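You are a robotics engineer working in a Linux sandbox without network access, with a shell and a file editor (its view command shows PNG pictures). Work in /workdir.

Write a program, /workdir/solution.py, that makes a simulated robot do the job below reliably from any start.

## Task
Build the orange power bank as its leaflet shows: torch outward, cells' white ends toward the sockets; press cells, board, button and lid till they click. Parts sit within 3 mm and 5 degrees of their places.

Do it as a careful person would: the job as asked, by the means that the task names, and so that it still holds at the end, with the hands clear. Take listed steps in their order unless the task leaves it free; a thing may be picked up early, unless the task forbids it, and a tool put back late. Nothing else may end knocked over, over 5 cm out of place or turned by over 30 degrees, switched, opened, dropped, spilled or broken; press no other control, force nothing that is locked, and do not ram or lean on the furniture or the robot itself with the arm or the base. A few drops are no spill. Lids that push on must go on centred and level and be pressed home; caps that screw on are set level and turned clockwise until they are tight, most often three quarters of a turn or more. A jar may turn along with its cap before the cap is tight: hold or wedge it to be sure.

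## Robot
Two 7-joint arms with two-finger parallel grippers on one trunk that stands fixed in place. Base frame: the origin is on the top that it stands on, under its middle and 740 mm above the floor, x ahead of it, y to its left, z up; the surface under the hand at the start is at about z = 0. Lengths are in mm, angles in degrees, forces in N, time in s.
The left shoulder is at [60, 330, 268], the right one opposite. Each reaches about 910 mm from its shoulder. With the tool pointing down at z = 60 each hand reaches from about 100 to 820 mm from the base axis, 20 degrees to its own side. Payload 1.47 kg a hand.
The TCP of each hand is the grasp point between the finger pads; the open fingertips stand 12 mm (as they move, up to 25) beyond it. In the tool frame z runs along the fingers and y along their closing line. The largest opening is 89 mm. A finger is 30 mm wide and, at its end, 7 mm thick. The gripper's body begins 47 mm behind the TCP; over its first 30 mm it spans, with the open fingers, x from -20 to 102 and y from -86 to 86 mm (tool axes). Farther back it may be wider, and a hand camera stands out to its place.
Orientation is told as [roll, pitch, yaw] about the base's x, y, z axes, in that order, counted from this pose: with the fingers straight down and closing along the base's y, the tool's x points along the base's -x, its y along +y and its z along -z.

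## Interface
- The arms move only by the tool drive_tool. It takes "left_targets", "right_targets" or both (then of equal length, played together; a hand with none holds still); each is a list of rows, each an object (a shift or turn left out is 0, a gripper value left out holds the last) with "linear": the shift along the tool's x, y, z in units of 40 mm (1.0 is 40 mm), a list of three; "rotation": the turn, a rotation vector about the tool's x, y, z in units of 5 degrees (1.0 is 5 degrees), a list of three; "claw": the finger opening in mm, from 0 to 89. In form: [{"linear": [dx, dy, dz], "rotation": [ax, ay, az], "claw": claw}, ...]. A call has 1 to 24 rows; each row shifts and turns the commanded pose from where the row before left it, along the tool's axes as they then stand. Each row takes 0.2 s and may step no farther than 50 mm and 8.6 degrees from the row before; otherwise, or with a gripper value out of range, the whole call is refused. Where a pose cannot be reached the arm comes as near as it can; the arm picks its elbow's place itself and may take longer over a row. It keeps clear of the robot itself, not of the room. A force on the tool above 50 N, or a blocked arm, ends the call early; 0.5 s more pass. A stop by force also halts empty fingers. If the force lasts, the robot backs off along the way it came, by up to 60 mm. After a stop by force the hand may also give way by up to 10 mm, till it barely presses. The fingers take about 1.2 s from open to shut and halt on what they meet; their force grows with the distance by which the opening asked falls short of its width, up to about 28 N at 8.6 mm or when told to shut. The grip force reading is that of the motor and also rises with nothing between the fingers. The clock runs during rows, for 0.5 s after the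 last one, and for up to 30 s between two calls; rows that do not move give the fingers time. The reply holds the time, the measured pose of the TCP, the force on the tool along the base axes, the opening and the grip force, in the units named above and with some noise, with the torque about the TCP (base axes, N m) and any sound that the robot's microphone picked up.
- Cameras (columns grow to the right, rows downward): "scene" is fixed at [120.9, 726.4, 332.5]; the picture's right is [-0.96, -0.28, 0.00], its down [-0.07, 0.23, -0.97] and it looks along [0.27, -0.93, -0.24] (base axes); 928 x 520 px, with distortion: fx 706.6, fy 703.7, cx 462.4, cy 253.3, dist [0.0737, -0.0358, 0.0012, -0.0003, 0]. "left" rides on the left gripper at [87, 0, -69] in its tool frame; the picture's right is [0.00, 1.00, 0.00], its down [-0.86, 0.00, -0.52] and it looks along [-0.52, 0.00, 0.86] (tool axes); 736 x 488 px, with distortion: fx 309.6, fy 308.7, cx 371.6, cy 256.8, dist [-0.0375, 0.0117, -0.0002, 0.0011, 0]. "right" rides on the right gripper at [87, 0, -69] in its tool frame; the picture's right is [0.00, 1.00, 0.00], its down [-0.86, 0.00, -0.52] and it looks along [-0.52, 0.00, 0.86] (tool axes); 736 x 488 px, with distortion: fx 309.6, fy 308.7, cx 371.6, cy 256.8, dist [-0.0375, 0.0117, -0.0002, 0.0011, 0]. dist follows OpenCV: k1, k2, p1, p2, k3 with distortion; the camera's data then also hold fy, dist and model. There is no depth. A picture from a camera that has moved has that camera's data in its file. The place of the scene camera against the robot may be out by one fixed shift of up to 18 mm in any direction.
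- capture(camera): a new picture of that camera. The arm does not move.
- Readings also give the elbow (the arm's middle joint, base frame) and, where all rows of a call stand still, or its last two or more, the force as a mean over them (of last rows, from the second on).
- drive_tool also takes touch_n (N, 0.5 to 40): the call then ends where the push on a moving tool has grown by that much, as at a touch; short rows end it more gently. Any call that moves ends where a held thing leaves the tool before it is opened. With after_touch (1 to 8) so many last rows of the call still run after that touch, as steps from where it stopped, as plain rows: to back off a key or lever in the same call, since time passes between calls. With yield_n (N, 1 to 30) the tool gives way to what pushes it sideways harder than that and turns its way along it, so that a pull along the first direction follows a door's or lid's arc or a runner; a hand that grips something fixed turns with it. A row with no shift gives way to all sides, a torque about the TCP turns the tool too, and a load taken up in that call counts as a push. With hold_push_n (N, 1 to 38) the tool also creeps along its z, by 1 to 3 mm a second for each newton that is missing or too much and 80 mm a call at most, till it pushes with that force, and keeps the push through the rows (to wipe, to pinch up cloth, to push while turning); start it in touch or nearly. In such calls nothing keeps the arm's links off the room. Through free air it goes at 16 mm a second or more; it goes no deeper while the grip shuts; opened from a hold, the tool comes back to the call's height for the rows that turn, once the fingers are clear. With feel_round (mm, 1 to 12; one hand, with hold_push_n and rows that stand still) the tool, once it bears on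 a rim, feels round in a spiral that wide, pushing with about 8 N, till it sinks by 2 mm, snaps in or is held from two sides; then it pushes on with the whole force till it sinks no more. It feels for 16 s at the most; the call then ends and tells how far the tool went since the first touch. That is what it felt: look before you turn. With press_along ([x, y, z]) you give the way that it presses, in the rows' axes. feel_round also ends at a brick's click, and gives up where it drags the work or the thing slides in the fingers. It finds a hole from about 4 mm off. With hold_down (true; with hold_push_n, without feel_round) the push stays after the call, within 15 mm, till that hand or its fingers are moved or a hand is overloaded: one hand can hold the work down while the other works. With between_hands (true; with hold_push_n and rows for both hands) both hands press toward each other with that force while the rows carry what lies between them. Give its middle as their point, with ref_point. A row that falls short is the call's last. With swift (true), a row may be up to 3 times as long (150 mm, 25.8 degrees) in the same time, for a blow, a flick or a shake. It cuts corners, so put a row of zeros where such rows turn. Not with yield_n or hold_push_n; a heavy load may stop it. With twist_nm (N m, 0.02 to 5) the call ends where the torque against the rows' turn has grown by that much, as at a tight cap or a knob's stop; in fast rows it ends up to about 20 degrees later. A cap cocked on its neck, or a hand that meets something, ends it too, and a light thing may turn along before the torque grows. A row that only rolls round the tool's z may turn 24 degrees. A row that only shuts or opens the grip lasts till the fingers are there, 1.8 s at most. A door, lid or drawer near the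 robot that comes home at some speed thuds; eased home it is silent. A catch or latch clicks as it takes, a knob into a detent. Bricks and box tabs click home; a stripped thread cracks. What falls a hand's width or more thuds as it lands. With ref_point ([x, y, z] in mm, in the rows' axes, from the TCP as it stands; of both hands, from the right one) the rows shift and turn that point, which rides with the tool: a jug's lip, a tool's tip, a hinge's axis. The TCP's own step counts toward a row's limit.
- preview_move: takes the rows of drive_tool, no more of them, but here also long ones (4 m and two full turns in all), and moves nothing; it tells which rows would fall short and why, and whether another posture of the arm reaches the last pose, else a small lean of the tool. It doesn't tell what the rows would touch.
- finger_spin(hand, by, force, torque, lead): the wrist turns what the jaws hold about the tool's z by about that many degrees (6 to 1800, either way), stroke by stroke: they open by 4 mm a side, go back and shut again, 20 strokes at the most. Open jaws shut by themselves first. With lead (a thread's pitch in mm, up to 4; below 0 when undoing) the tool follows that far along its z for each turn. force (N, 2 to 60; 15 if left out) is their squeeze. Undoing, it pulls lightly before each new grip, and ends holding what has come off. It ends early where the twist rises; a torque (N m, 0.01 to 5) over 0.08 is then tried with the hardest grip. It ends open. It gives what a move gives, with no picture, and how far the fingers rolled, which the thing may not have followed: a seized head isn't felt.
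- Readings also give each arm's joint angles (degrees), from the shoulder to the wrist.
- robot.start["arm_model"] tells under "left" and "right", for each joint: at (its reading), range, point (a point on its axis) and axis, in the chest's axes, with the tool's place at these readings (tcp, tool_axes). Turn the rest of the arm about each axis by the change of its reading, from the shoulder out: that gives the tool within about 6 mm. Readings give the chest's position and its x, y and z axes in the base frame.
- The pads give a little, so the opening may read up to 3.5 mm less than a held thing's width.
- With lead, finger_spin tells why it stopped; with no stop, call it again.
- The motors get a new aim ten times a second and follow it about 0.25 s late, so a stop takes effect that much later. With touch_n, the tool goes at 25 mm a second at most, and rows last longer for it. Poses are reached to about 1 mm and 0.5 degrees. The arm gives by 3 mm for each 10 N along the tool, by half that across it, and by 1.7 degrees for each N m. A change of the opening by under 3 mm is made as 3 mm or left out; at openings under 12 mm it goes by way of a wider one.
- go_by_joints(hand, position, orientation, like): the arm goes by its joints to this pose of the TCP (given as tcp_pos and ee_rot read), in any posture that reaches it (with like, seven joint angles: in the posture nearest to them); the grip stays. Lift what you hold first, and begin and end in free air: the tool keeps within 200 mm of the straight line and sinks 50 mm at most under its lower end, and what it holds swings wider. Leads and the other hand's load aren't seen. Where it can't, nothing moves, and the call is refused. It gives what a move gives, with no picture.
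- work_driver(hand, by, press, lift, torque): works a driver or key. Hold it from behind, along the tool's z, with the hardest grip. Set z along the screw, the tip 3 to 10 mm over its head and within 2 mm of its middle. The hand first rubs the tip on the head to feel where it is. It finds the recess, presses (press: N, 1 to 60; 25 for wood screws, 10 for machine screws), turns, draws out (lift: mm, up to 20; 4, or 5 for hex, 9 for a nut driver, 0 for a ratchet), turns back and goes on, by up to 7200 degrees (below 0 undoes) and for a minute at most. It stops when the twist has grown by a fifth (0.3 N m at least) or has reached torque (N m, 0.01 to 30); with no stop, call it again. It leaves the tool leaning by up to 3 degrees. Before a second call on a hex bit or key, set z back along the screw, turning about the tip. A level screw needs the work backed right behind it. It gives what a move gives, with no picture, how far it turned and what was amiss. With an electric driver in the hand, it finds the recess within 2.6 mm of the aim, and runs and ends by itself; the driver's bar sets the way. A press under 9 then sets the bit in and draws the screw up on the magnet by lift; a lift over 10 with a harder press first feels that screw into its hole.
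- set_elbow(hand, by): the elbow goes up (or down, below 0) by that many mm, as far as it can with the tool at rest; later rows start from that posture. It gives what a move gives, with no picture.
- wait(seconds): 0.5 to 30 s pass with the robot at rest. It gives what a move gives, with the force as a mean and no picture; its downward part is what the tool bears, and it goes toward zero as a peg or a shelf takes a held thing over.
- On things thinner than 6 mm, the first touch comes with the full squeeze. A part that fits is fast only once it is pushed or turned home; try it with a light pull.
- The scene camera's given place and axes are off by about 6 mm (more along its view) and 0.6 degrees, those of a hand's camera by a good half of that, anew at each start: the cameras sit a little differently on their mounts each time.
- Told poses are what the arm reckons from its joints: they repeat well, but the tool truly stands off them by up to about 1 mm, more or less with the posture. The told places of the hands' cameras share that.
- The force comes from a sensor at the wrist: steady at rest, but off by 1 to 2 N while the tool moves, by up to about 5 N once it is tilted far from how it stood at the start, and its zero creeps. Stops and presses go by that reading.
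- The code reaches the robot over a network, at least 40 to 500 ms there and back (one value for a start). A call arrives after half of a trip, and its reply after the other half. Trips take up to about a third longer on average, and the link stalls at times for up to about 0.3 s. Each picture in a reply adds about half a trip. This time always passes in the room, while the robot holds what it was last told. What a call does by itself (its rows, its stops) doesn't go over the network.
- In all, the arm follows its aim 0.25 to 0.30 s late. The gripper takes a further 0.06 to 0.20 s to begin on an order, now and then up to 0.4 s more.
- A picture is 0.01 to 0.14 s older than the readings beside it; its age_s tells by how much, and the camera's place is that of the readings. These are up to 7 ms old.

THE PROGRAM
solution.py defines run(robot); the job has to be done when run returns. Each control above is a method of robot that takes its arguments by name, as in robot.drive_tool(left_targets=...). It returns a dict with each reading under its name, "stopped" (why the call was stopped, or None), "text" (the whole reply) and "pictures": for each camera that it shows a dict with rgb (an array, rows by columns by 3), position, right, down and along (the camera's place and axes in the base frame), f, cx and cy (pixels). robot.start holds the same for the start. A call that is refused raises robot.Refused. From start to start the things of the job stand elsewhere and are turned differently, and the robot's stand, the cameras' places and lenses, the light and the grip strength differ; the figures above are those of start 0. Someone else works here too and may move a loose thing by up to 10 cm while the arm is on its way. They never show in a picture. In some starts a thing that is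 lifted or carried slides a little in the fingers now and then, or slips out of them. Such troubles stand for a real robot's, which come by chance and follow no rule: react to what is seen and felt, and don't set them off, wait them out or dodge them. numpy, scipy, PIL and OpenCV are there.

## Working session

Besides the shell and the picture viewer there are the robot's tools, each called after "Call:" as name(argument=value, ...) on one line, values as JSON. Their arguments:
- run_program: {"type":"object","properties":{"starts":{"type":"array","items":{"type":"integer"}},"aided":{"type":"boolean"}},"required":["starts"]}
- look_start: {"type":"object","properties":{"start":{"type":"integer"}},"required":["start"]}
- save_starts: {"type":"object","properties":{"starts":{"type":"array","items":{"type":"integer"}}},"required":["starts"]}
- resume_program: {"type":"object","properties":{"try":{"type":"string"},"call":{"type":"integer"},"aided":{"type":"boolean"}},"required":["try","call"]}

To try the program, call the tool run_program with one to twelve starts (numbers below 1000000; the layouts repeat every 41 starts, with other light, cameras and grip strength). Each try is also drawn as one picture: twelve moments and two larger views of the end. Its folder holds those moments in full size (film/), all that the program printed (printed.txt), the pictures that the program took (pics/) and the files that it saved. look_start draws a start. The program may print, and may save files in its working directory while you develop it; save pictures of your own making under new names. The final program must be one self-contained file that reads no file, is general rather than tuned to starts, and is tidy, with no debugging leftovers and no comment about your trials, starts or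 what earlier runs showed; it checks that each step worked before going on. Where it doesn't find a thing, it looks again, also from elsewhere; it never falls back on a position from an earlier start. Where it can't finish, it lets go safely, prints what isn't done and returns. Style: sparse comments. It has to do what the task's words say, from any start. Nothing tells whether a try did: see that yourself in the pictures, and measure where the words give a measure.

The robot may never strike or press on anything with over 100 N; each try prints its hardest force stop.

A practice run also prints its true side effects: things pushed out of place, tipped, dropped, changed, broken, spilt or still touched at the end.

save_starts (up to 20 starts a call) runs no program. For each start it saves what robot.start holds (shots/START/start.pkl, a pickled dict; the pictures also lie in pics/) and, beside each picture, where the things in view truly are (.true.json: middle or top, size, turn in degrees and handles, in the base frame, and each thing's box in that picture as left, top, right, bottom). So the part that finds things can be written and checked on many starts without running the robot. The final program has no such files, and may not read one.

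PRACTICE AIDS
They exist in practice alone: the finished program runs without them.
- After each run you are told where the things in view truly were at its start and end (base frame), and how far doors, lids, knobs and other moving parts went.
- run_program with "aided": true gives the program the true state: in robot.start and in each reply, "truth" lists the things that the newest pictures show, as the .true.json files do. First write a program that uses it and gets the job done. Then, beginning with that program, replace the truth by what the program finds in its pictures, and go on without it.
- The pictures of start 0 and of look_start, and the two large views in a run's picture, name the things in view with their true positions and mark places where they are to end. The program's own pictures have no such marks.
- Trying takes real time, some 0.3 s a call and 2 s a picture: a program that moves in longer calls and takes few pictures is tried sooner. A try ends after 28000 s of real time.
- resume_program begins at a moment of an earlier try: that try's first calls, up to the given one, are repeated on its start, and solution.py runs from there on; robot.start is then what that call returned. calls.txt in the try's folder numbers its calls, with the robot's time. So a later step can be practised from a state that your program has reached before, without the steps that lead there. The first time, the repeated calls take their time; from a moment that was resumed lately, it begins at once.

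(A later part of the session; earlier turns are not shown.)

```bash
cd /workdir; cat src/a_kin.py src/b_arms.py
```

```text
import functools
import heapq

import cv2
import numpy as np
from scipy import ndimage
from scipy.spatial.transform import Rotation

HANDS = ("left", "right")
UP = np.array([0.0, 0.0, 1.0])
TOOL_DOWN = np.diag([-1.0, 1.0, -1.0])


class Trouble(Exception):
    """A step did not work out."""


# ---------------------------------------------------------------- geometry

def turn_about(axis, degrees):
    a = np.radians(degrees)
    i, j = (axis + 1) % 3, (axis + 2) % 3
    out = np.zeros(np.shape(a) + (3, 3))
    out[..., axis, axis] = 1
    out[..., i, i] = out[..., j, j] = np.cos(a)
    out[..., j, i] = np.sin(a)
    out[..., i, j] = -np.sin(a)
    return out


def frame(pos=(0, 0, 0), rot=None):
    out = np.eye(4)
    out[:3, 3] = pos
    if rot is not None:
        out[:3, :3] = rot
    return out


def flat(x, y, z=0.0, yaw=0.0):
    return frame((x, y, z), turn_about(2, yaw))


def down(x, y, z, yaw=0.0):
    return frame((x, y, z), turn_about(2, yaw) @ TOOL_DOWN)


def twist(v):
    return frame(v[:3], Rotation.from_rotvec(v[3:], degrees=True).as_matrix())


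def untwist(T):
    return np.r_[T[:3, 3], Rotation.from_matrix(T[:3, :3]).as_rotvec(degrees=True)]


def inv(T):
    return frame(-T[:3, :3].T @ T[:3, 3], T[:3, :3].T)


def apply(T, points):
    return np.asarray(points, float) @ T[:3, :3].T + T[:3, 3]


def raised(T, dz):
    return frame((0, 0, dz)) @ T


def yaw_of(T):
    return np.degrees(np.arctan2(T[1, 0], T[0, 0]))


def tilt_of(T):
    return np.degrees(np.arccos(np.clip(T[2, 2], -1, 1)))


def wrap(degrees, period=360.0):
    return (degrees + period / 2) % period - period / 2


def norm(v):
    return np.linalg.norm(v, axis=-1)


def unit(v):
    return v / (norm(v)[..., None] + 1e-12)


# ---------------------------------------------------------------- arm model

LIMITS = np.array([[-175, 175], [-116, 118], [-175, 175], [-3, 181], [-175, 175], [-95, 178], [-175, 175]], float)
SHOULDER = {"left": np.array([60.0, 330, 268]), "right": np.array([60.0, -330, 268])}
SIGNS = {"left": np.array([-1.0, 1, -1, 1, -1, 1, -1]), "right": np.ones(7)}
UPPER, FORE, WRIST = np.array([52.5, 0, 293]), np.array([-77.5, 0, 342.5]), np.array([-76, 0, 246.8])
FLANGE = np.diag([-1.0, -1.0, 1.0])
JOINT_WEIGHT = np.array([1.0, 1.0, 0.7, 0.7, 0.5, 0.5, 0.25])
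PARKED = {"left": np.array([-25.0, -15, 0, 115, 0, 80, -100]), "right": np.array([85.0, 14, -90, 48, 0, 100, -90])}

# Capsules (link, end, end, radius) of the right arm; the left one is its mirror image.
CAPSULES = [
    (0, (0, 0, -240), (0, 0, -90), 48), (1, (0, 0, -60), (0, 0, -5), 46), (1, (0, -5, 0), (0, 80, 0), 47),
    (2, (0, 82, 0), (0, 82, 110), 46), (2, (0, 60, 112), (0, 0, 112), 47), (2, (0, 0, 140), (0, 0, 170), 44),
    (3, (0, 0, 190), (30, 15, 260), 42), (3, (52, 15, 293), (52, -85, 293), 45),
    (4, (0, -85, 0), (-77, -85, 70), 43), (4, (-77, -60, 70), (-77, 0, 70), 42), (4, (-77, 0, 100), (-77, 0, 170), 40),
    (5, (0, 0, -150), (0, -55, -80), 36), (5, (0, -62, -50), (0, -62, 0), 36),
    (6, (0, -40, 0), (0, 0, 0), 38), (6, (-25, 0, 5), (-76, 0, -5), 41), (6, (-76, 0, 20), (-76, 0, 90), 40),
    (7, (0, -22, -125), (0, -22, -85), 35), (7, (0, 22, -125), (0, 22, -85), 35),
    (7, (87, 0, -72), (87, 0, -72), 21), (7, (40, 0, -112), (70, 0, -88), 10), (7, (-42, 0, -115), (-42, 0, -115), 24)]


def _balls():
    rows = []
    for link, a, b, radius in CAPSULES:
        count = 1 + int(np.ceil(norm(np.subtract(b, a)) / 32))
        rows += [(link, *p, radius) for p in np.linspace(a, b, count)]
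    return np.array(rows)


BALLS = _balls()


def forward(hand, q):
    """Each link's rotation and origin; the last are the tool's."""
    a = np.asarray(q, float) * SIGNS[hand]
    rots = [np.broadcast_to(np.eye(3), a.shape[:-1] + (3, 3))]
    for i in range(7):
        rots.append(rots[-1] @ turn_about(1 if i % 2 else 2, a[..., i]))
    rots[7] = rots[7] @ FLANGE
    shoulder = np.broadcast_to(SHOULDER[hand], a.shape[:-1] + (3,))
    elbow = shoulder + rots[3] @ UPPER
    wrist = elbow + rots[4] @ FORE
    return rots, [shoulder] * 4 + [elbow, wrist, wrist, wrist + rots[6] @ WRIST]


def tool_at(hand, q):
    rots, origins = forward(hand, q)
    return frame(origins[7], rots[7])


def postures(hand, T, step=2.0):
    """All joint sets that give the tool pose T, sampled along the last joint."""
    a7 = np.arange(-172, 172.1, step)
    R6 = T[:3, :3] @ FLANGE @ turn_about(2, -a7)
    reach = T[:3, 3] - R6 @ WRIST - SHOULDER[hand]
    c = (norm(reach) ** 2 - UPPER @ UPPER - FORE @ FORE) / (2 * norm(UPPER) * norm(FORE))
    ok = np.abs(c) < 1
    a7, R6, n = a7[ok], R6[ok], unit(reach[ok])
    a4 = np.degrees(np.arccos(c[ok]) + np.arctan2(UPPER[0], UPPER[2]) - np.arctan2(FORE[0], FORE[2]))
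    bend = turn_about(1, a4)
    v = unit(UPPER + bend @ FORE)
    y = np.broadcast_to([0, 1.0, 0], v.shape)
    w = np.cross(v, y)
    k = (R6[:, :, 1] * n).sum(1)
    e1 = R6[:, :, 1] - k[:, None] * n
    cos = -(bend[:, :, 2] * v).sum(1) * k / ((bend[:, :, 2] * w).sum(1) * (norm(e1) + 1e-9))
    e1 = unit(e1)
    found = []
    for side in (1, -1):
        swivel = cos[:, None] * e1 + side * np.sqrt(np.clip(1 - cos ** 2, 0, 1))[:, None] * np.cross(n, e1)
        R3 = np.stack([n, np.cross(swivel, n), swivel], 2) @ np.stack([v, y, w], 1)
        M = np.swapaxes(R3 @ bend, 1, 2) @ R6
        a5, a6 = np.degrees([np.arctan2(-M[:, 0, 1], M[:, 1, 1]), np.arctan2(-M[:, 2, 0], M[:, 2, 2])])
        for s in (1, -1):
            a1, a2, a3 = np.degrees([np.arctan2(s * R3[:, 1, 2], s * R3[:, 0, 2]), s * np.arccos(np.clip(R3[:, 2, 2], -1, 1)),
                                     np.arctan2(s * R3[:, 2, 1], -s * R3[:, 2, 0])])
            found.append(np.stack([a1, a2, a3, a4, a5, a6, a7], 1)[np.abs(cos) < 1] * SIGNS[hand])
    Q = np.vstack(found)
    return Q[((Q > LIMITS[:, 0] + 2) & (Q < LIMITS[:, 1] - 2)).all(1)]


def follow(hand, Q, T):
    """Joint sets after the least joint motion from Q to the tool pose T, and whether each got there."""
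    Q = np.array(Q, float, ndmin=2)
    for _ in range(12):
        rots, origins = forward(hand, Q)
        miss = np.c_[T[:3, 3] - origins[7],
                     200 * Rotation.from_matrix(T[:3, :3] @ np.swapaxes(rots[7], 1, 2)).as_rotvec()]
        if norm(miss).max() < 0.05:
            break
        axes = np.stack([rots[i + 1][:, :, 1 if i % 2 else 2] * SIGNS[hand][i] for i in range(7)], 1)
        levers = origins[7][:, None] - np.stack(origins[1:], 1)
        J = np.concatenate([np.cross(axes, levers), 200 * axes], 2)
        stride = miss * np.minimum(1, 50 / (norm(miss) + 1e-9))[:, None]
        Q += np.degrees(J @ np.linalg.solve(np.swapaxes(J, 1, 2) @ J + 25 * np.eye(6), stride[..., None]))[..., 0]
    return Q, (norm(miss) < 1) & ((Q > LIMITS[:, 0] + 1.5) & (Q < LIMITS[:, 1] - 1.5)).all(1)


def body(hand, Q, extra=()):
    """Centres of the arm's balls, their radii and links; extra balls (x, y, z, r) ride on the tool."""
    rots, origins = forward(hand, np.array(Q, float, ndmin=2))
    balls = BALLS * [1, 1, 1 if hand == "right" else -1, 1, 1]
    if len(extra):
        balls = np.vstack([balls, np.c_[np.full(len(extra), 7), extra]])
    links = balls[:, 0].astype(int)
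    centres = np.concatenate([origins[i][:, None] + balls[links == i, 1:4] @ np.swapaxes(rots[i], 1, 2)
                              for i in range(8)], 1)
    return centres, balls[:, 4], links


def finger_balls(opening):
    half = opening / 2
    return [(0, s * y, z, r) for s in (-1, 1) for y, z, r in ((half + 22, -55, 20), (half + 10, -25, 16), (half, 0, 15))]


def gaps(a, ra, b, rb):
    square = (a ** 2).sum(-1)[..., :, None] + (b ** 2).sum(-1)[..., None, :] - 2 * a @ np.swapaxes(b, -1, -2)
    return np.sqrt(np.maximum(square, 0)) - ra[:, None] - rb


class Room:
    """The bench as the arms have to mind it, placed by the far right corner of the work mat."""

    MAST = np.array([(0, 0, z, 30) for z in range(90, 900, 35)] + [(5, 0, 30, 48), (45, 0, 70, 28), (0, 0, 900, 100)], float)

    def __init__(self, corner):
        self.front, self.mat_right = corner
        self.wall = self.mat_right - 75
        self.left = self.mat_right + 690

    def clearance(self, hand, Q, other_q, extra=()):
        P, radii, links = body(hand, Q, extra)
        x, y, z = P[..., 0], P[..., 1], P[..., 2]
        leaflet = np.maximum(0.812 * (self.front + 6 - x) + 0.583 * z, z - 272)
        neighbours = np.maximum(self.left - y, z - 70)
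        room = np.minimum.reduce([y - self.wall, leaflet, self.front + 225 - x, neighbours]) - radii
        arm = (links > 1) & (np.arange(len(links)) < len(BALLS))
        worst = np.minimum(room[:, links > 0].min(1), (z - radii)[:, arm].min(1) - 15)
        other = HANDS[hand == "left"]
        fixed, fixed_radii = self.MAST[:, :3], self.MAST[:, 3]
        if other_q is not None:
            O, other_radii, _ = body(other, other_q, finger_balls(89))
            fixed, fixed_radii = np.vstack([fixed, O[0]]), np.r_[fixed_radii, other_radii]
        moving = links > 1
        worst = np.minimum(worst, gaps(P[:, moving], radii[moving], fixed, fixed_radii).min((1, 2)) - 8)
        near, far = links < 3, links > 4
        worst = np.minimum(worst, gaps(P[:, far], radii[far], P[:, near], radii[near]).min((1, 2)) - 5)
        near, far = (links == 3) | (links == 4), links == 7
        return np.minimum(worst, gaps(P[:, far], radii[far], P[:, near], radii[near]).min((1, 2)))


def strain(Q):
    """How awkward postures are: near limits, near singular, wrist turned over or elbow low."""
    edge = np.minimum(Q - LIMITS[:, 0], LIMITS[:, 1] - Q)
    return (2 * np.clip(14 - edge, 0, None).sum(-1) + 2 * np.clip(30 - np.abs(Q[..., 5]), 0, None)
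            + 2 * np.clip(45 - Q[..., 3], 0, None) + 0.25 * np.abs(Q[..., 4]) + 0.05 * np.abs(Q[..., 2])
            + 0.5 * np.clip(np.abs(Q[..., 1]) - 60, 0, None))


def choose_posture(room, hand, poses, other_q, extra=(), near=None, step=2.0):
    """Best (cost, joint sets) for a chain of poses, the later ones reached by straight rows."""
    Q = postures(hand, poses[0], step)
    if not len(Q):
        return np.inf, None
    chain, cost, alive = [], np.zeros(len(Q)), np.ones(len(Q), bool)
    if near is not None:
        cost += 0.12 * norm((Q - near) * JOINT_WEIGHT)
    for T in poses:
        if chain:
            Q, alive = follow(hand, Q, T)
        gap = room.clearance(hand, Q, other_q, extra)
        cost = cost + (strain(Q) + 0.06 * np.clip(45 - gap, 0, None) ** 2) / len(poses)
        alive &= gap > 5
        if not alive.any():
            return np.inf, None
        chain, cost, Q = [c[alive] for c in chain + [Q]], cost[alive], Q[alive]
    best = np.argmin(cost)
    return cost[best], [c[best] for c in chain]


def find_way(room, hand, start, goal, other_q, extra, floor, rng, barred=()):
    """Joint sets from start to goal, with clear joint-straight stretches between them."""
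    ends = np.array([start, goal])
    end_gap = room.clearance(hand, ends, other_q, extra)
    end_z = forward(hand, ends)[1][7][:, 2]
    floor = min(floor, end_z.min() - 6)

    def price(i, j):
        a, b = nodes[i], nodes[j]
        if any(norm(a - p) < 3 and norm(b - q) < 3 for p, q in barred):
            return np.inf
        Q = np.linspace(a, b, 3 + int(norm((b - a) * JOINT_WEIGHT) / 2))
        rots, origins = forward(hand, Q)
        if origins[7][:, 2].min() < floor:
            return np.inf
        away = norm((Q[:, None] - ends) * JOINT_WEIGHT)
        need = np.minimum(16, (end_gap - 2 + 0.25 * away).min(1))
        if (room.clearance(hand, Q, other_q, extra) < need).any():
            return np.inf
        return length[i, j] + 150 * max(0, rots[7][:, 2, 2].max() + 0.9)

    nodes = list(ends)
    for spread in (0, 25, 45, 70, 100):
        if spread:
            for q in ends:
                for dz in (0.5 * spread, 2 * spread, 4 * spread):
                    lifted, ok = follow(hand, q, raised(tool_at(hand, q), dz))
                    nodes += list(lifted[ok])
            mix = rng.uniform(0, 1, (1500, 7)) * 0.4 + rng.uniform(-0.1, 0.7, (1500, 1))
            Q = np.clip(start + mix * (goal - start) + rng.normal(0, spread * 0.5, (1500, 7)), LIMITS[:, 0] + 4, LIMITS[:, 1] - 4)
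            rots, origins = forward(hand, Q)
            ok = (origins[7][:, 2] > floor + 30) & (origins[7][:, 2] < 750) & (origins[7][:, 0] > -420)
            Q = Q[ok][np.argsort(rots[7][ok, 2, 2] + rng.uniform(0, spread / 100, ok.sum()))][:300]
            nodes += list(Q[room.clearance(hand, Q, other_q, extra) > 25][:70])
        N = np.array(nodes)
        length = norm((N[:, None] - N) * JOINT_WEIGHT) + 12
        done, heap, checks = {}, [(0.0, 0.0, 0, None, True)], 0
        while heap and 1 not in done and checks < 1500:
            _, cost, i, parent, checked = heapq.heappop(heap)
            if i in done:
                continue
            if not checked:
                checks += 1
                cost += price(parent, i) - length[parent, i]
                if np.isfinite(cost):
                    heapq.heappush(heap, (cost + 1.5 * length[i, 1] * (i != 1), cost, i, parent, True))
                continue
            done[i] = parent
            for j in range(len(N)):
                if j not in done:
                    total = cost + length[i, j]
                    heapq.heappush(heap, (total + 1.5 * length[j, 1] * (j != 1), total, j, i, False))
        if 1 in done:
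            way, i = [], 1
            while i is not None:
                way.append(N[i])
                i = done[i]
            return way[::-1]
    return None


def in_stretches(hand, a, b):
    """Splits a joint-straight move until the tool keeps near a straight line in each piece."""
    path = forward(hand, np.linspace(a, b, 13))[1][7]
    stray = norm(path - np.linspace(path[0], path[-1], 13)).max()
    if stray < 120 and path[:, 2].min() > min(path[0, 2], path[-1, 2]) - 25:
        return [b]
    return in_stretches(hand, a, (a + b) / 2) + in_stretches(hand, (a + b) / 2, b)


# ---------------------------------------------------------------- moving

class Arms:
    """Moves one hand at a time and keeps the newest readings."""

    def __init__(self, robot, room):
        self.robot, self.room = robot, room
        self.state = robot.start
        self.rng = np.random.default_rng(0)
        self.load = {hand: [] for hand in HANDS}
        self.aim = {hand: self.pose(hand) for hand in HANDS}

    def pose(self, hand):
        rot = Rotation.from_euler("xyz", self.state[hand + "_ee_rot"], degrees=True).as_matrix()
        return frame(self.state[hand + "_tcp_pos"], rot @ TOOL_DOWN)

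    def joints(self, hand):
        return np.array(self.state[hand + "_joint angles"], float)

    def width(self, hand):
        return self.state[hand + "_width"]

    def force(self, hand):
        return np.array(self.state[hand + "_ft_force"], float)

    def bulk(self, hand):
        return finger_balls(self.width(hand)) + self.load[hand]

    def drive(self, hand, rows, **options):
        """Plays rows; returns why they were stopped, if they were."""
        for i in range(0, len(rows), 24):
            self.state = self.robot.drive_tool(**{hand + "_targets": rows[i:i + 24]}, **options)
            if self.state["stopped"]:
                self.aim[hand] = self.pose(hand)
                break
            for row in rows[i:i + 24]:
                self.aim[hand] = self.aim[hand] @ twist(np.r_[40 * np.array(row.get("linear", (0, 0, 0))),
                                                              5 * np.array(row.get("rotation", (0, 0, 0)))])
        return self.state["stopped"]

    def rows(self, start, goal, stride):
        shift = goal[:3, 3] - start[:3, 3]
        turn = untwist(inv(start) @ goal)[3:]
        count = max(1, int(np.ceil(max(norm(shift) / stride, norm(turn) / 6))))
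        axes = [start[:3, :3] @ twist(np.r_[0, 0, 0, turn * i / count])[:3, :3] for i in range(count)]
        return [{"linear": (shift @ R / count / 40).tolist(), "rotation": (turn / count / 5).tolist()} for R in axes]

    def line(self, hand, goal, stride=20.0, rest=0, **options):
        return self.drive(hand, self.rows(self.aim[hand], goal, stride) + [{}] * rest, **options)

    def claw(self, hand, opening):
        self.drive(hand, [{"claw": float(opening)}, {}, {}])

    def travel(self, hand, goal, floor=70.0):
        """Goes to a set of joint angles through free air."""
        barred = []
        for _ in range(6):
            here = self.joints(hand)
            if np.abs(here - goal).max() < 1.5:
                return
            way = find_way(self.room, hand, here, goal, self.joints(HANDS[hand == "left"]), self.bulk(hand),
                           floor, self.rng, barred)
            if way is None:
                break
            for a, b in zip(way, way[1:]):
                if not all(self.by_joints(hand, q) for q in in_stretches(hand, a, b)):
                    barred.append((a, b))
                    break
            else:
                return
        raise Trouble("no clear way for the %s arm" % hand)

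    def by_joints(self, hand, q):
        T = tool_at(hand, q)
        angles = Rotation.from_matrix(T[:3, :3] @ TOOL_DOWN).as_euler("xyz", degrees=True)
        try:
            self.state = self.robot.go_by_joints(hand=hand, position=T[:3, 3].tolist(), orientation=angles.tolist(), like=q.tolist())
        except self.robot.Refused:
            return False
        self.aim[hand] = self.pose(hand) if self.state["stopped"] else T
        return not self.state["stopped"] and np.abs(self.joints(hand) - q).max() < 15
```

```bash
cd /workdir; cat src/c_see.py src/d_parts.py
```

```text
# ---------------------------------------------------------------- shapes

class Solid:
    """A convex prism: an anticlockwise outline drawn out along one axis."""

    def __init__(self, outline, low, high, axis=2, paint="orange", smooth=False):
        outline, n = np.asarray(outline, float), len(outline)
        order = np.argsort([(axis + 1) % 3, (axis + 2) % 3, axis])
        side = unit(np.roll(outline, -1, 0) - outline)
        self.corners = np.vstack([np.c_[outline, np.full(n, h)] for h in (low, high)])[:, order]
        self.normals = np.vstack([np.c_[side[:, 1], -side[:, 0], np.zeros(n)], -UP, UP])[:, order]
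        self.offsets = (self.corners @ self.normals.T).max(0)
        self.paint = paint
        self.edges = []
        for i in range(n):
            j = (i + 1) % n
            self.edges += [(i, j, i, n, False), (n + i, n + j, i, n + 1, False), (j, n + j, i, j, smooth)]


def box(x, y, z, paint="orange"):
    (x0, x1), (y0, y1) = sorted(x), sorted(y)
    return Solid([(x0, y0), (x1, y0), (x1, y1), (x0, y1)], min(z), max(z), 2, paint)


def drum(radius, span, axis, paint, centre=(0, 0), sides=24):
    a = np.linspace(0, 2 * np.pi, sides, endpoint=False)
    return Solid(radius * np.c_[np.cos(a), np.sin(a)] + centre, *sorted(span), axis, paint, smooth=True)


def slab(u, v, cut, span, axis, paint, facets=1):
    """A rectangle with its corners cut or rounded, drawn out along an axis."""
    outline = []
    for k, centre in enumerate([(u[1] - cut, v[1] - cut), (u[0] + cut, v[1] - cut), (u[0] + cut, v[0] + cut), (u[1] - cut, v[0] + cut)]):
        a = np.radians(90 * k + np.linspace(0, 90, facets + 1))
        outline += list(centre + cut * np.c_[np.cos(a), np.sin(a)])
    return Solid(outline, *sorted(span), axis, paint, smooth=facets > 1)


class Shape:
    """Solids, with points along those of their edges that can show. Blinds only hide."""

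    def __init__(self, solids, spacing=2.0, blinds=()):
        self.solids = solids
        every = list(solids) + list(blinds)
        self.normals = np.vstack([s.normals for s in every])
        self.offsets = np.concatenate([s.offsets for s in every])
        self.firsts = np.cumsum([0] + [len(s.offsets) for s in every[:-1]])
        self.corners = np.vstack([s.corners for s in solids])
        rows, base = [], 0
        for k, s in enumerate(solids):
            for a, b, f, g, smooth in s.edges:
                count = max(1, int(round(norm(s.corners[a] - s.corners[b]) / spacing)))
                rows += [(base + a, base + b, self.firsts[k] + f, self.firsts[k] + g, smooth, k, (i + 0.5) / count) for i in range(count)]
            base += len(s.corners)
        rows = np.array(rows)
        a, b, f, g = rows[:, :4].astype(int).T
        points = self.corners[a] + rows[:, 6:] * (self.corners[b] - self.corners[a])
        beside = [self.holds(points + 0.08 * (p * self.normals[f] + q * self.normals[g])) for p, q in ((1, -1), (-1, 1), (1, 1))]
        keep = ~np.any(beside, 0)
        self.ends, self.share, self.points = np.c_[a, b][keep], rows[keep, 6:], points[keep]
        self.tangents = unit(self.corners[b] - self.corners[a])[keep]
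        self.faces = np.stack([self.normals[f], self.normals[g]], 1)[keep]
        self.smooth = rows[keep, 4] > 0
        self.paints = np.array([s.paint for s in solids])[rows[keep, 5].astype(int)]

    def holds(self, points):
        return (np.maximum.reduceat(points @ self.normals.T - self.offsets, self.firsts, 1) < 0).any(1)

    def hides(self, eye, points, margin=-0.05):
        """Whether the shape, grown by the margin, stands between the eye and each point."""
        out = (points @ self.normals.T - self.offsets - margin).astype(np.float32)
        rate = ((eye - points) @ self.normals.T).astype(np.float32)
        rate[rate == 0] = 1e-6
        t = -out / rate
        enter = np.maximum.reduceat(np.where(rate < 0, t, 0), self.firsts, 1)
        leave = np.minimum.reduceat(np.where(rate > 0, t, 1), self.firsts, 1)
        return (enter < leave).any(1)


# ---------------------------------------------------------------- cameras

NOMINAL_MOUNT = frame((86.8, 0, -68.8), turn_about(1, -31.15) @ turn_about(2, 90))


class Shot:
    """A hand camera's picture, with the tool's pose and opening as it was taken."""

    def __init__(self, picture, tcp, opening, mount):
        self.rgb = np.asarray(picture["rgb"], np.float32)
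        axes = Rotation.from_matrix(np.array([picture[k] for k in ("right", "down", "along")], float).T).as_matrix()
        self.tool = frame(tcp, axes @ NOMINAL_MOUNT[:3, :3].T)
        self.camera = self.tool @ mount
        self.opening = opening
        self.focal = np.array([picture["f"], picture.get("fy", picture["f"])], float)
        self.centre = np.array([picture["cx"], picture["cy"]], float)
        self.dist = np.array(picture.get("dist", np.zeros(5)), float)
        self.size = np.array(self.rgb.shape[1::-1])
        self.blinds = []

    def pixels(self, points):
        c = (points - self.camera[:3, 3]) @ self.camera[:3, :3]
        x, y = np.moveaxis(np.clip(c[..., :2] / np.maximum(c[..., 2:], 1), -2.5, 2.5), -1, 0)
        k1, k2, p1, p2, k3 = self.dist
        r = np.minimum(x * x + y * y, 3)
        gain = 1 + r * (k1 + r * (k2 + r * k3))
        return np.stack([x * gain + 2 * p1 * x * y + p2 * (r + 2 * x * x),
                         y * gain + p1 * (r + 2 * y * y) + 2 * p2 * x * y], -1) * self.focal + self.centre

    def colours(self, uv):
        grid = uv.reshape(len(uv), -1, 2).astype(np.float32)
        return cv2.remap(self.rgb, grid, None, cv2.INTER_LINEAR, borderMode=cv2.BORDER_REPLICATE).reshape(uv.shape[:-1] + (3,))

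    def shows(self, points, margin=1.0):
        uv = self.pixels(points)
        seen = ((uv > 4) & (uv < self.size - 5)).all(1)
        for shape, pose in self.blinds:
            back = inv(pose)
            seen[seen] = ~shape.hides(apply(back, self.camera[:3, 3]), apply(back, points[seen]), margin)
        return seen


# ---------------------------------------------------------------- fitting

HUES = {"orange": (50, 17), "red": (27, 15), "yellow": (80, 16), "green": (168, 24), "blue": (258, 17), "mat": (220, 18)}


def ramp(value, low, high):
    return np.clip((value - low) / (high - low), 0, 1)


def likeness(rgb, paint):
    """How well colours go with a paint, from 0 to 1, in light or shade."""
    r, g, b = np.moveaxis(rgb, -1, 0)
    total = r + g + b + 30
    u, v = (r - g) / total, ((r + g) / 2 - b) / total
    chroma = np.hypot(u, v)
    if paint in HUES:
        hue, spread = HUES[paint]
        return ramp(chroma, 0.06, 0.13) * ramp(np.abs(wrap(np.degrees(np.arctan2(v, u)) - hue)), 1.3 * spread, 0.7 * spread)
    if paint == "black":
        return ramp(total, 260, 150)
    return ramp(chroma, 0.16, 0.09) if paint in ("white", "grey") else np.ones_like(total)


def visible_edges(shot, shape, pose):
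    """The edge points in view: their indices, pixels, outward normals and whether they are on the outline."""
    eye = apply(inv(pose), shot.camera[:3, 3])
    sight = unit(eye - shape.points)
    facing = (shape.faces * sight[:, None]).sum(2)
    rim = facing.min(1) <= 0
    index = np.flatnonzero((facing.max(1) > 0) & (rim | ~shape.smooth) & (np.abs((sight * shape.tangents).sum(1)) < 0.95))
    index = index[~shape.hides(eye, shape.points[index])]
    index = index[shot.shows(apply(pose, shape.points[index]))]
    points = shape.points[index]
    side = unit(np.cross(sight[index], shape.tangents[index]))
    side *= np.where((side * shape.faces[index].sum(1)).sum(1) < 0, -1, 1)[:, None]
    uv, ahead, aside = (shot.pixels(apply(pose, p)) for p in (points, points + 0.1 * shape.tangents[index], points + 0.1 * side))
    normal = unit(ahead - uv)[:, ::-1] * [1, -1]
    normal *= np.where((normal * (aside - uv)).sum(1) < 0, -1, 1)[:, None]
    return index, uv, normal, rim[index] & ~shape.hides(eye, eye + 3 * (points + 0.7 * side - eye))


def edge_evidence(shot, shape, pose, reach):
    """Per edge point: how it moves across its edge with the pose, and places and strengths of edges near it."""
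    index, uv, normal, outline = visible_edges(shot, shape, pose)
    keep = outline | (shape.paints[index] != "black")
    index, uv, normal, outline = index[keep], uv[keep], normal[keep], outline[keep]
    steps = np.arange(-reach - 2, reach + 2.1, 0.5)
    if len(index) < 4:
        return np.zeros((0, 6)), *np.zeros((2, 0, len(steps) - 8)), np.zeros(0)
    along = normal[:, None, None, ::-1] * [1, -1] * np.arange(-2.5, 3)[:, None]
    colours = shot.colours(uv[:, None, None] + steps[:, None, None] * normal[:, None, None] + along).mean(2)
    slope = norm(colours[:, 2:] - colours[:, :-2])
    left, mid, right = slope[:, 2:-4], slope[:, 3:-3], slope[:, 4:-2]
    top = (mid > left) & (mid >= right)
    places = steps[4:-4] + top * 0.25 * (left - right) / np.minimum(left - 2 * mid + right, -1e-9)
    inside, outside = colours[:, :-8], colours[:, 8:]
    contrast = (0.6 * mid + 0.15 * norm(outside - inside)) / (colours[:, 4:-4].mean(2) + 30)
    lighter = (inside - outside).sum(2) / ((inside + outside).sum(2) + 60)
    fitting = np.ones(top.shape)
    for paint in set(shape.paints[index]):
        rows = shape.paints[index] == paint
        near, far = likeness(inside[rows], paint), likeness(outside[rows], paint)
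        if paint == "black":
            step = near * ramp(-lighter[rows], 0, 0.1)
        elif paint == "white":
            step = near * np.maximum(ramp(lighter[rows], -0.02, 0.08), 1 - far)
        else:
            step = near * (1 - (0.75 if paint in HUES else 0.3) * far)
        fitting[rows] = np.where(outline[rows, None], step, np.maximum(near, far))
    strength = top * contrast ** 2 / (contrast ** 2 + 0.1 ** 2) * (0.08 + 0.92 * fitting)
    moved = [shot.pixels(apply(pose @ twist(0.01 * d), shape.points[index])) for d in np.eye(6)]
    return ((np.array(moved) - uv) * normal).sum(2).T / 0.01, places, strength, np.where(outline, 1.0, 0.5)


def best_offset(J, strength, weight, sigma, reach):
    """Searches the prior's range for the twist that brings most points onto edges."""
    rng = np.random.default_rng(1)
    leverage = (J @ np.linalg.inv(J.T @ J / len(J) + np.diag(1 / sigma ** 2)) * J).sum(1)
    some = np.argsort(rng.uniform(size=len(J)) / (leverage + 1e-6))[:300]
    weight = weight * (leverage + 0.5) ** (0.8 if len(J) <= 300 else 0.4)
    J, strength, weight = J[some], strength[some], weight[some]
    tries = np.vstack([np.zeros(6), 1.2 * sigma * rng.normal(size=(900, 6))])
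    blur = max(reach / 6, 1.5)
    while True:
        kernel = np.exp(-0.5 * (np.arange(-6 * blur, 6 * blur + 0.1) / (2 * blur)) ** 2)
        spread = ndimage.grey_dilation(np.log(strength + 1e-3), structure=np.log(kernel)[None], mode="constant", cval=-9)
        cell = np.clip(np.rint(2 * (tries @ J.T + reach)), 0, strength.shape[1] - 1).astype(int)
        score = np.exp(spread)[np.arange(len(J)), cell] @ weight / weight.sum() - 0.006 * ((tries / sigma) ** 2).sum(1)
        best = tries[np.argsort(-score)[:30]]
        if blur <= 1.0:
            return best[0]
        jitter = np.linalg.cholesky(np.linalg.inv(J.T @ J / len(J) / (0.6 * blur) ** 2 + np.diag(4 / sigma ** 2)))
        tries = np.vstack([best, np.repeat(best, 15, 0) + rng.normal(size=(450, 6)) @ jitter.T])
        blur = max(1.0, np.round(1.3 * blur) / 2)


def fit(views, guess, sigma, search=True):
    """The pose near the guess whose edges suit the (shot, shape) views best, and the share of edges found.

    sigma says how far off the guess may be, along and about its own axes."""
    sigma, x = np.array(sigma, float), np.zeros(6)
    reach, share = 3, 0.0
    if search:
        J = np.vstack([edge_evidence(shot, shape, guess, 0)[0] for shot, shape in views])
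        reach = int(np.clip(2.5 * np.percentile(norm(J * sigma), 80), 4, 40)) if len(J) else 4
    for stage in range(4):
        found = [edge_evidence(shot, shape, guess @ twist(x), reach) for shot, shape in views]
        J, places, strength, weight = (np.concatenate(part) for part in zip(*found))
        if len(J) < 8:
            return guess, 0.0
        if search and stage == 0:
            x, reach = best_offset(J, strength, weight, sigma, reach), 4
            continue
        trust = np.concatenate([np.full(len(f[0]), min(1.0, 70 / max(len(f[0]), 1))) for f in found])
        step = np.zeros(6)
        for blur in ((1.6, 1.3, 1.1), (1.2, 1.0, 0.9), (0.9, 0.8, 0.8))[max(stage - 1, 0)]:
            pull = strength * np.exp(-0.5 * ((places - (J @ step)[:, None]) / blur) ** 2)
            total = pull.sum(1)
            w = trust * total / (total + 0.3)
            target = (pull * places).sum(1) / (total + 1e-9)
            step = np.linalg.solve((J.T * w) @ J + np.diag(1 / sigma ** 2), (J.T * w) @ target - x / sigma ** 2)
        x = x + step
        share = ramp(total, 0.05, 0.4) @ weight / weight.sum()
    return guess @ twist(x), share


# ---------------------------------------------------------------- parts (x runs from the torch to the sockets)

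RIM, FLOOR, PEDESTAL = 11.35, 2.25, 9.1
SLOTS = {"torch plate": -90.45, "contact plate": -16.82, "socket plate": 90.45}
BAYS = (-53.05, 19.45)
LANE = 11.12
CELL_RADIUS, BUTTON_X, BOARD_X = 9.25, 63.07, 71.57
SIDES = (-1, 1)


def tip_of(opening):
    """How far the fingertips stand beyond the TCP."""
    return np.sqrt(55 ** 2 - (opening / 2 - 9) ** 2) - 30.04


FINGER_SEAT = twist(np.array([0.42, 0.05, -0.55, 0.06, -0.57, 0.02]))


@functools.lru_cache(40)
def finger_shape(opening):
    tip, half = tip_of(opening), opening / 2 + 0.15
    solids, links = [], []
    for s in SIDES:
        solids += [slab((tip - 38.3, tip - 0.3), (-15.1, 15.1), 4.1, (s * half, s * (half + 1.75)), 1, "black", 3),
                   slab((tip - 40, tip), (-16, 16), 3.1, (s * (half + 1.75), s * (half + 6.75)), 1, "black", 3),
                   box((-7.6, 7.6), (s * (half + 6.75), s * (half + 13.85)), (tip - 10.65, tip - 60), "black")]
        links += [box((-20, 18.5), (s * (half + 3), s * (half + 30)), (tip - 38, tip - 80)),
                  box((-20, 18.5), (s * (half - 1), s * (half + 45)), (tip - 46, tip - 80))]
    return Shape(solids, 1.5, links)


def shell_shape():
    inner = (-20.75, 20.75)
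    solids = [box((-94, 94), inner, (0, FLOOR)), box((55.05, 86.1), (-15, 15), (0, PEDESTAL))]
    for s in SIDES:
        solids += [box((-94, 94), (s * 20.75, s * 23.2), (0, RIM)), box((s * 92.2, s * 94), inner, (0, 5.2))]
        solids += [box((t * 92.2, t * 94), (s * 18.1, s * 20.75), (0, RIM)) for t in SIDES]
        y, z = s * 11.35, (1, FLOOR + 0.12)
        for plus, minus in ((-31, -77.15), (41.5, -4.65)):
            solids += [box((plus - 6.55, plus + 6.55), (y - 1.3, y + 1.3), z, "ink"),
                       box((plus - 1.3, plus + 1.3), (y - 6.55, y + 6.55), z, "ink"),
                       box((minus - 4.27, minus + 4.27), (y - 1.3, y + 1.3), z, "ink")]
    ribs = (((-88.7, -86.1), RIM), ((-20, -18.5), 10), ((-15.13, -13.6), 10), ((52.5, 55.05), RIM), ((86.1, 88.7), PEDESTAL))
    solids += [box(x, inner, (0, top)) for x, top in ribs]
    solids += [box(x, (-1.5, 1.5), (0, RIM)) for x in ((-86.1, -20), (-13.6, 52.5))]
    tabs = [box(x, (s * 6, s * 16), (4, 16)) for x in ((-86.4, -85.6), (52.2, 53.2)) for s in SIDES]
    return Shape(solids, 2.5, tabs)


def lid_shape():
    solids = [box((-94, 94), (-23.2, 23.2), (12.6, 15)), drum(6.88, (14, 15.1), 2, "ink", (BUTTON_X, 0))]
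    for s in SIDES:
        solids += [box((-94, 94), (s * 20.75, s * 23.2), (0, 12.6)), box((s * 92.2, s * 94), (-18.1, 18.1), (9, 12.6))]
        solids += [box((t * 92.2, t * 94), (s * 18.1, s * 20.75), (0, 12.6)) for t in SIDES]
    return Shape(solids, 2.0)


def plate_shape(paint):
    return Shape([slab((-20.27, 20.27), (0, 21), 1.9, (-1.24, 1.24), 0, paint)], 1.0)


SHAPES = {
    "shell": shell_shape(), "lid": lid_shape(),
    "torch plate": plate_shape("white"), "contact plate": plate_shape("blue"), "socket plate": plate_shape("black"),
    "cell": Shape([drum(CELL_RADIUS, (-32, 21.2), 0, "green"), drum(CELL_RADIUS + 0.1, (21.2, 32), 0, "white")], 1.5),
    "board": Shape([box((-15.5, 13.6), (-19.5, 19.5), (0, 1.55), "red"), box((-12.05, -4.95), (-3.5, 3.5), (1, 3.6), "ink"),
                    box((-12.9, -6.2), (9.15, 15.8), (1, 5.5), "ink")]
                   + [box((0.1, 15), (s * 2.46, s * 15.5), (1.5, 8.2), "ink") for s in SIDES], 1.0),
    "button": Shape([drum(6.1, (0, 13.5), 2, "yellow")], 1.5),
    "pad": Shape([box((-32, 32), (-19.5, 19.5), (0, 3), "grey")], 1.5),
}
```

```bash
cd /workdir; cat dev/xp.py dev/dbg.py dev/lib.py dev/e8.py dev/e9.py dev/truth.py dev/v.py
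```

```text
class X(Arms):
    def __init__(s,robot,corner=(505,-420)):
        super().__init__(Spy(robot),Room(corner)); s.mount={h:NOMINAL_MOUNT for h in HANDS}; s.truth={}; s.n=0
        s.note(robot.start)
    def note(s,r):
        for t in r.get('truth',[]): s.truth[t['name']+(str([round(v/15) for v in t['centre'][:2]]) if 'cell' in t['name'] or 'pad' in t['name'] else '')]=t
    def tr(s,name): return [v for k,v in s.truth.items() if name in k and 'rest' not in k]
    def look(s,h,name=None,show=None):
        s.state=r=s.robot.wait(seconds=.5); c=s.robot.capture(camera=h); s.note(c); p=dict(c['pictures'][h])
        sh=Shot(p,r[h+'_tcp_pos'],r[h+'_width'],s.mount[h]); sh.blinds=[(finger_shape(round(sh.opening)),sh.tool@FINGER_SEAT)]
        if name:
            p['state']={k:v for k,v in r.items() if k not in('pictures','text','arm_model')}; p['mount']=s.mount[h]; pickle.dump(p,open(name+'.pkl','wb'))
        if show: print('   truth',[(t['name'].split()[0],t['centre'],t['yaw'],t['tilt'],t['foot_top_z']) for t in c['truth'] if any(k in t['name'] for k in show.split(',')) and 'rest' not in t['name']])
        return sh
    def calibrate(s,h):
        V=[]
        for w in (89,50,15):
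            s.claw(h,w); sh=s.look(h); sh.camera=NOMINAL_MOUNT.copy(); sh.blinds=[]; V.append((sh,finger_shape(sh.opening)))
        T,q=fit(V,FINGER_SEAT,[4,3,4,.4,.4,.4]); T,q=fit(V,T,[1,1,1,.3,.3,.3],False)
        s.mount[h]=FINGER_SEAT@inv(T)@NOMINAL_MOUNT; print('mount',h,untwist(inv(NOMINAL_MOUNT)@s.mount[h]).round(3).tolist(),q)
    def go(s,h,*Ts):
        c,ch=choose_posture(s.room,h,Ts,s.joints(HANDS[h=='left']),s.bulk(h),s.joints(h))
        if ch is None: raise Trouble('no posture')
        s.travel(h,ch[0])
    def cost(s,h,*Ts): return choose_posture(s.room,h,Ts,s.joints(HANDS[h=='left']),s.bulk(h),s.joints(h))[0]
    def say(s,h,tag,ref=None):
        st=s.state; extra=[l for l in st['text'].split('\n') if not l.startswith(('left_','right_','clock','chest','left joints','right joints','hardest','stops so','taken'))]
        T=s.pose(h); print('#%d'%s.robot.n,tag,'tip z %.1f'%(T[2,3]-tip_of(s.width(h))),'err',(T[:3,3]-s.aim[h][:3,3])@s.aim[h][:3,:3] if ref is None else untwist(inv(ref)@T),'F',s.force(h),'M',st[h+'_moment'],'w',s.width(h),'g',st[h+'_grasp_force'],extra)
def grip(x,y,z,yaw): return down(x,y,z,yaw)
def xyzr(T): return np.r_[T[:3,3],yaw_of(T),tilt_of(T)]
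import pickle, time
np.set_printoptions(precision=2,suppress=True,linewidth=200)
class Spy:
    def __init__(s,r,verbose=False): s.r=r; s.start=r.start; s.Refused=r.Refused; s.v=verbose; s.n=0; s.out=open('log.txt','w')
    def __getattr__(s,n):
        f=getattr(s.r,n)
        def g(**k):
            try: o=f(**k)
            except s.Refused as e:
                print('REFUSED',n,e); s.out.write(f'REFUSED {n} {k} {e}\n'); raise
            s.n+=1
            h=k.get('hand') or ('left' if 'left_targets' in k else 'right' if 'right_targets' in k else None)
            extra=[l for l in o['text'].split('\n') if not l.startswith(('left_','right_','clock','chest','left joints','right joints','hardest','stops so','taken'))]
            line=f"#{s.n} {n} {h} {({a:b for a,b in k.items() if 'targets' not in a and a not in ('hand','position','orientation','like')})}"
            if h and 'clock' in o: line+=f" t={o['clock']} p={o[h+'_tcp_pos']} r={o[h+'_ee_rot']} F={o[h+'_ft_force']} M={o[h+'_moment']} w={o[h+'_width']} g={o[h+'_grasp_force']} q={o[h+'_joint angles']}"
            if 'like' in k: line+=f" dq={np.abs(np.array(k['like'])-o[h+'_joint angles']).max():.1f}"
            line+=f' {extra}' if extra else ''
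            s.out.write(line+'\n'); s.out.flush()
            if s.v or any('blocked' in e or 'leant' in e for e in extra): print(line)
            return o
        return g
def snap(A,c,name):
    p=dict(A.robot.capture(camera=c)['pictures'][c]); p['state']={k:v for k,v in A.state.items() if k not in('pictures','text','arm_model')}
    pickle.dump(p,open(name+'.pkl','wb')); return p
def goto(A,h,T):
    c,ch=choose_posture(A.room,h,[T],A.joints(HANDS[h=='left']),A.bulk(h),A.joints(h))
    if ch is None: print('no posture'); return False
    A.travel(h,ch[0]); return True
def view(A,h,t,yaw,pitch,dist,name):
    R=turn_about(2,yaw)@turn_about(1,pitch)@TOOL_DOWN
    T=frame(np.array(t)-R@(np.array([87,0,-69.])+unit(np.array([-.52,0,.86]))*dist),R)
    c,ch=choose_posture(A.room,h,[raised(T,60),T],A.joints(HANDS[h=='left']),A.bulk(h),A.joints(h))
    if ch is None: print(name,'no posture'); return
    A.travel(h,ch[0]); A.line(h,T); A.settle(h,T); snap(A,h,name); A.line(h,raised(T,60))
import pickle,glob,json,sys,time
for f in ('a_kin','c_see','d_parts'): exec(open(f'/workdir/src/{f}.py').read())
np.set_printoptions(precision=2,suppress=True,linewidth=200)
def load(f,mount=None):
    p=pickle.load(open(f,'rb')); s=p['state']
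    h=min(HANDS,key=lambda h:norm(np.array(s[h+'_tcp_pos'])-p['position']))
    sh=Shot(p,s[h+'_tcp_pos'],s[h+'_width'],NOMINAL_MOUNT if mount is None else mount); sh.hand=h; sh.name=f; sh.state=s
    return sh
def ortho(shot,T,x,y,z,res):
    a,b=np.meshgrid(np.arange(x[0],x[1],res)+res/2,np.arange(y[1],y[0],-res)-res/2)
    uv=shot.pixels(apply(T,np.stack([a,b,a*0+z],-1))).astype('f4')
    return np.clip(cv2.remap(shot.rgb,uv,None,cv2.INTER_CUBIC),0,255).astype('u1')
def save(f,im): cv2.imwrite(f,np.ascontiguousarray(im[...,::-1]))
def grid(im,x,y,res,step=10):
    im=np.ascontiguousarray(im)
    for v in np.arange(np.ceil(x[0]/step)*step,x[1],step):
        c=int((v-x[0])/res); cv2.line(im,(c,0),(c,8),(255,255,0)); cv2.putText(im,'%d'%v,(c-8,22),0,.4,(255,255,0))
        for w in np.arange(np.ceil(y[0]/step)*step,y[1],step): cv2.circle(im,(c,int((y[1]-w)/res)),1,(255,255,0),-1)
    for w in np.arange(np.ceil(y[0]/step)*step,y[1],step):
        r=int((y[1]-w)/res); cv2.line(im,(0,r),(8,r),(255,255,0)); cv2.putText(im,'%d'%w,(10,r+4),0,.4,(255,255,0))
    return im
def overlay(shot,items,sc=3,crop=None,gam=1.0):
    pts=[]
    for shape,pose in items:
        i,uv,n,rim=visible_edges(shot,shape,pose); pts.append(uv)
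    al=np.vstack(pts)
    if crop is None: crop=np.r_[np.maximum(al.min(0)-15,0),np.minimum(al.max(0)+15,shot.size)].astype(int)
    x0,y0,x1,y1=crop
    im=cv2.resize((255*(shot.rgb[y0:y1,x0:x1]/255)**gam).astype('u1'),None,fx=sc,fy=sc,interpolation=cv2.INTER_CUBIC)
    for k,uv in enumerate(pts):
        for u in uv: cv2.circle(im,tuple((((u-[x0,y0]+.5)*sc-.5)*16).astype(int).tolist()),14,[(0,255,0),(255,0,255),(255,255,0),(0,255,255)][k%4],-1,cv2.LINE_AA,4)
    return im
def montage(ims,W=1560):
    rows=[];cur=[]
    for im in ims:
        if cur and sum(i.shape[1] for i in cur)+im.shape[1]>W: rows.append(cur);cur=[]
        cur.append(im)
    rows.append(cur); R=[]
    for r in rows:
        h=max(i.shape[0] for i in r); R.append(np.hstack([cv2.copyMakeBorder(i,0,h-i.shape[0],0,2,0) for i in r]))
    w=max(r.shape[1] for r in R)
    return np.vstack([cv2.copyMakeBorder(r,0,2,0,w-r.shape[1],0) for r in R])
def run(robot):
    A=X(robot); A.travel('right',PARKED['right']); h='left'
    A.go(h,down(280,100,160,0)); A.calibrate(h); A.claw(h,16)
    t=A.tr('shell')[0]; S=flat(*t['centre'][:2],0,t['yaw'])
    for name in SLOTS:
        t=A.tr(name)[0]; P=flat(*t['centre'][:2],4,t['yaw']); seat=flat(SLOTS[name],0,FLOOR)
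        Gs=[grip(0,0,12+tip_of(2.5),y) for y in(90,-90)]
        G=min(Gs,key=lambda G:A.cost(h,raised(P@G,40),P@G)+A.cost(h,raised(S@seat@G,40),S@seat@G))
        A.go(h,raised(P@G,40)@twist(np.array([-70,0,0,0,0,0.]))); a=A.look(h,name[:5]+'_a')
        A.line(h,raised(P@G,22),rest=1); b=A.look(h,name[:5]+'_b')
        for s in(a,b): s.blinds.append((Shape([box((-4,4),(-23,23),(-4,6))]),P))
        P,q=fit([(a,SHAPES[name]),(b,SHAPES[name])],P,[1.5,1.5,1,.1,2,2]); print(name,xyzr(P),q)
        P=flat(*apply(P,[0,0,12])[:2],P[2,3],yaw_of(P))
        A.line(h,P@G,10,rest=2); A.say(h,'at'); A.claw(h,0); A.say(h,'shut'); G1=inv(P)@A.pose(h)
        A.line(h,raised(P@G,50),8); A.say(h,'up'); c=A.look(h,name[:5]+'_c',name)
        A.go(h,raised(S@seat@G,45),S@seat@G); d=A.look(h,name[:5]+'_d',name)
        S,q=fit([(d,SHAPES['shell'])],S,[2,2,1,.1,.1,1.5]); print('shell',xyzr(S),q); S=flat(*S[:3,3],yaw_of(S))
        A.line(h,raised(S@seat@G,13),10,rest=3); e=A.look(h,name[:5]+'_e',name)
        S,q=fit([(e,SHAPES['shell'])],S,[1,1,1,.1,.1,.5]); print('shell',xyzr(S),q); S=flat(*S[:3,3],yaw_of(S))
        A.line(h,raised(S@seat@G,11),10,rest=3); A.say(h,'over',S@seat@G)
        A.line(h,raised(S@seat@G,-2),1.5,touch_n=4); A.say(h,'down',S@seat@G); A.look(h,name[:5]+'_f',name)
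        A.claw(h,12); A.say(h,'open'); A.line(h,raised(S@seat@G,50),8); A.look(h,name[:5]+'_g',name+',shell'); A.claw(h,16)
def run(robot):
    A=X(robot); h='left'; A.mount[h]=NOMINAL_MOUNT@twist(np.array([-2.491, -2.114, 1.422, -0.196, -0.101, -0.175]))
    S=flat(309.5,-130,0,-84)
    def shell(name,S,sig=1.5):
        S,q=fit([(A.look(h,name),SHAPES['shell'])],S,[sig,sig,1,.1,.1,1]); print('shell',xyzr(S),q); return flat(*S[:3,3],yaw_of(S))
    name='socket plate'; P=flat(257,-333,4,-89); seat=flat(SLOTS[name],0,FLOOR); G=grip(0,0,12+tip_of(2.5),90)
    A.go(h,raised(P@G,40)@twist(np.array([-70,0,0,0,0,0.]))); a=A.look(h)
    A.line(h,raised(P@G,22),rest=1); b=A.look(h)
    for s in(a,b): s.blinds.append((Shape([box((-4,4),(-23,23),(-4,6))]),P))
    P,q=fit([(a,SHAPES[name]),(b,SHAPES[name])],P,[1.5,1.5,1,.1,2,2]); print(name,xyzr(P),q)
    P=flat(*apply(P,[0,0,12])[:2],P[2,3],yaw_of(P))
    A.line(h,P@G,10,rest=2); A.claw(h,0); A.line(h,raised(P@G,50),8)
    A.go(h,raised(S@seat@G,45),S@seat@G); S=shell(None,S)
    A.line(h,raised(S@seat@G,12),10,rest=3); A.say(h,'over',S@seat@G)
    A.line(h,raised(S@seat@G,-2),1.5,touch_n=4); A.say(h,'down',S@seat@G)
    A.claw(h,12); A.line(h,raised(S@seat@G,50),8); A.look(h,'plates','plate')
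    cells=[(169,-139,-113),(165,-217,-26),(99,48,109),(470,-33,-89)]
    for k,((x,y,yaw),bay,s) in enumerate(zip(cells,(0,0,1,1),(1,-1,1,-1))):
        P=flat(x,y,9.25,yaw); seat=flat(BAYS[bay],s*LANE,FLOOR+CELL_RADIUS); A.claw(h,32)
        Gs=[grip(0,0,tip_of(18.5)-2.5,y) for y in(0,180)]
        G=min(Gs,key=lambda G:A.cost(h,raised(P@G,40),P@G)+A.cost(h,raised(S@seat@G,40),S@seat@G))
        A.go(h,raised(P@G,30),P@G); a=A.look(h,f'cell{k}_a')
        P,q=fit([(a,SHAPES['cell'])],P,[2,2,.7,.01,.1,2]); print('cell',xyzr(P),q); P=flat(*P[:3,3],yaw_of(P))
        A.line(h,P@G,10,rest=2); A.say(h,'at'); A.claw(h,12); A.say(h,'shut')
        A.line(h,raised(P@G,50),8); A.say(h,'up')
        A.go(h,raised(S@seat@G,35),S@seat@G); S=shell(f'cell{k}_b',S); b=A.look(h,None,'cell')
        H,q=fit([(b,SHAPES['cell'])],b.tool@inv(G),[1.5,.1,1,.01,2,.3]); print('in hand',untwist(G@inv(b.tool)@H),q)
        lift=3.5 if s>0 else 11.5
        A.line(h,raised(S@seat@G,14),10,rest=2)
        A.line(h,raised(S@seat@G,lift),1.5,rest=2,touch_n=4); A.say(h,'down',S@seat@G); A.look(h,f'cell{k}_c','cell')
        A.claw(h,22.5); A.say(h,'open'); A.line(h,raised(S@seat@G,30),8); A.look(h,f'cell{k}_d','cell,shell')
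        A.claw(h,0); T=S@seat@grip(0,0,tip_of(0)+9.25,yaw_of(G@frame(rot=TOOL_DOWN)))
        A.line(h,raised(T,8),10); A.line(h,raised(T,-3),1,touch_n=3); A.say(h,'touch',T)
        for j in range(14):
            A.line(h,raised(A.aim[h],-1),1,rest=1); A.say(h,'press',T)
            if A.force(h)[2]>30 or A.state['stopped']: break
        A.line(h,raised(T,40),10); A.look(h,f'cell{k}_e','cell,shell')
import json,pickle
def truth(s):
    th={}
    for c in ['scene','left','right']:
        for t in json.load(open(f'/workdir/shots/{s}/pics/000_{c}.true.json'))['things']: th[(t['name'],tuple(t['centre']))]=t
    return list(th.values())
def startof(s): return pickle.load(open(f'/workdir/shots/{s}/start.pkl','rb'))
CORNER={s:(505,-420) for s in range(20)}
CORNER.update({1:(505,-470),3:(455,-670),5:(505,-720),8:(505,-520),9:(455,-420),16:(505,-620),17:(505,-620)})
import sys,pickle,cv2,numpy as np
# usage: v.py out scale file[:x0,y0,x1,y1] ...
out=sys.argv[1]; sc=float(sys.argv[2]); ims=[]
for a in sys.argv[3:]:
    f,_,c=a.partition(':')
    im=cv2.cvtColor(pickle.load(open(f,'rb'))['rgb'],cv2.COLOR_RGB2BGR) if f.endswith('pkl') else cv2.imread(f)
    if c:
        x0,y0,x1,y1=map(int,c.split(',')); im=im[y0:y1,x0:x1]
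    ims.append(cv2.resize(im,None,fx=sc,fy=sc,interpolation=cv2.INTER_CUBIC))
W=1560
rows=[];cur=[]
for im in ims:
    if cur and sum(i.shape[1] for i in cur)+im.shape[1]>W: rows.append(cur);cur=[]
    cur.append(im)
rows.append(cur)
R=[]
for r in rows:
    h=max(i.shape[0] for i in r); R.append(np.hstack([cv2.copyMakeBorder(i,0,h-i.shape[0],0,0,0) for i in r]))
w=max(r.shape[1] for r in R)
cv2.imwrite(out,np.vstack([cv2.copyMakeBorder(r,0,0,0,w-r.shape[1],0) for r in R]))
```

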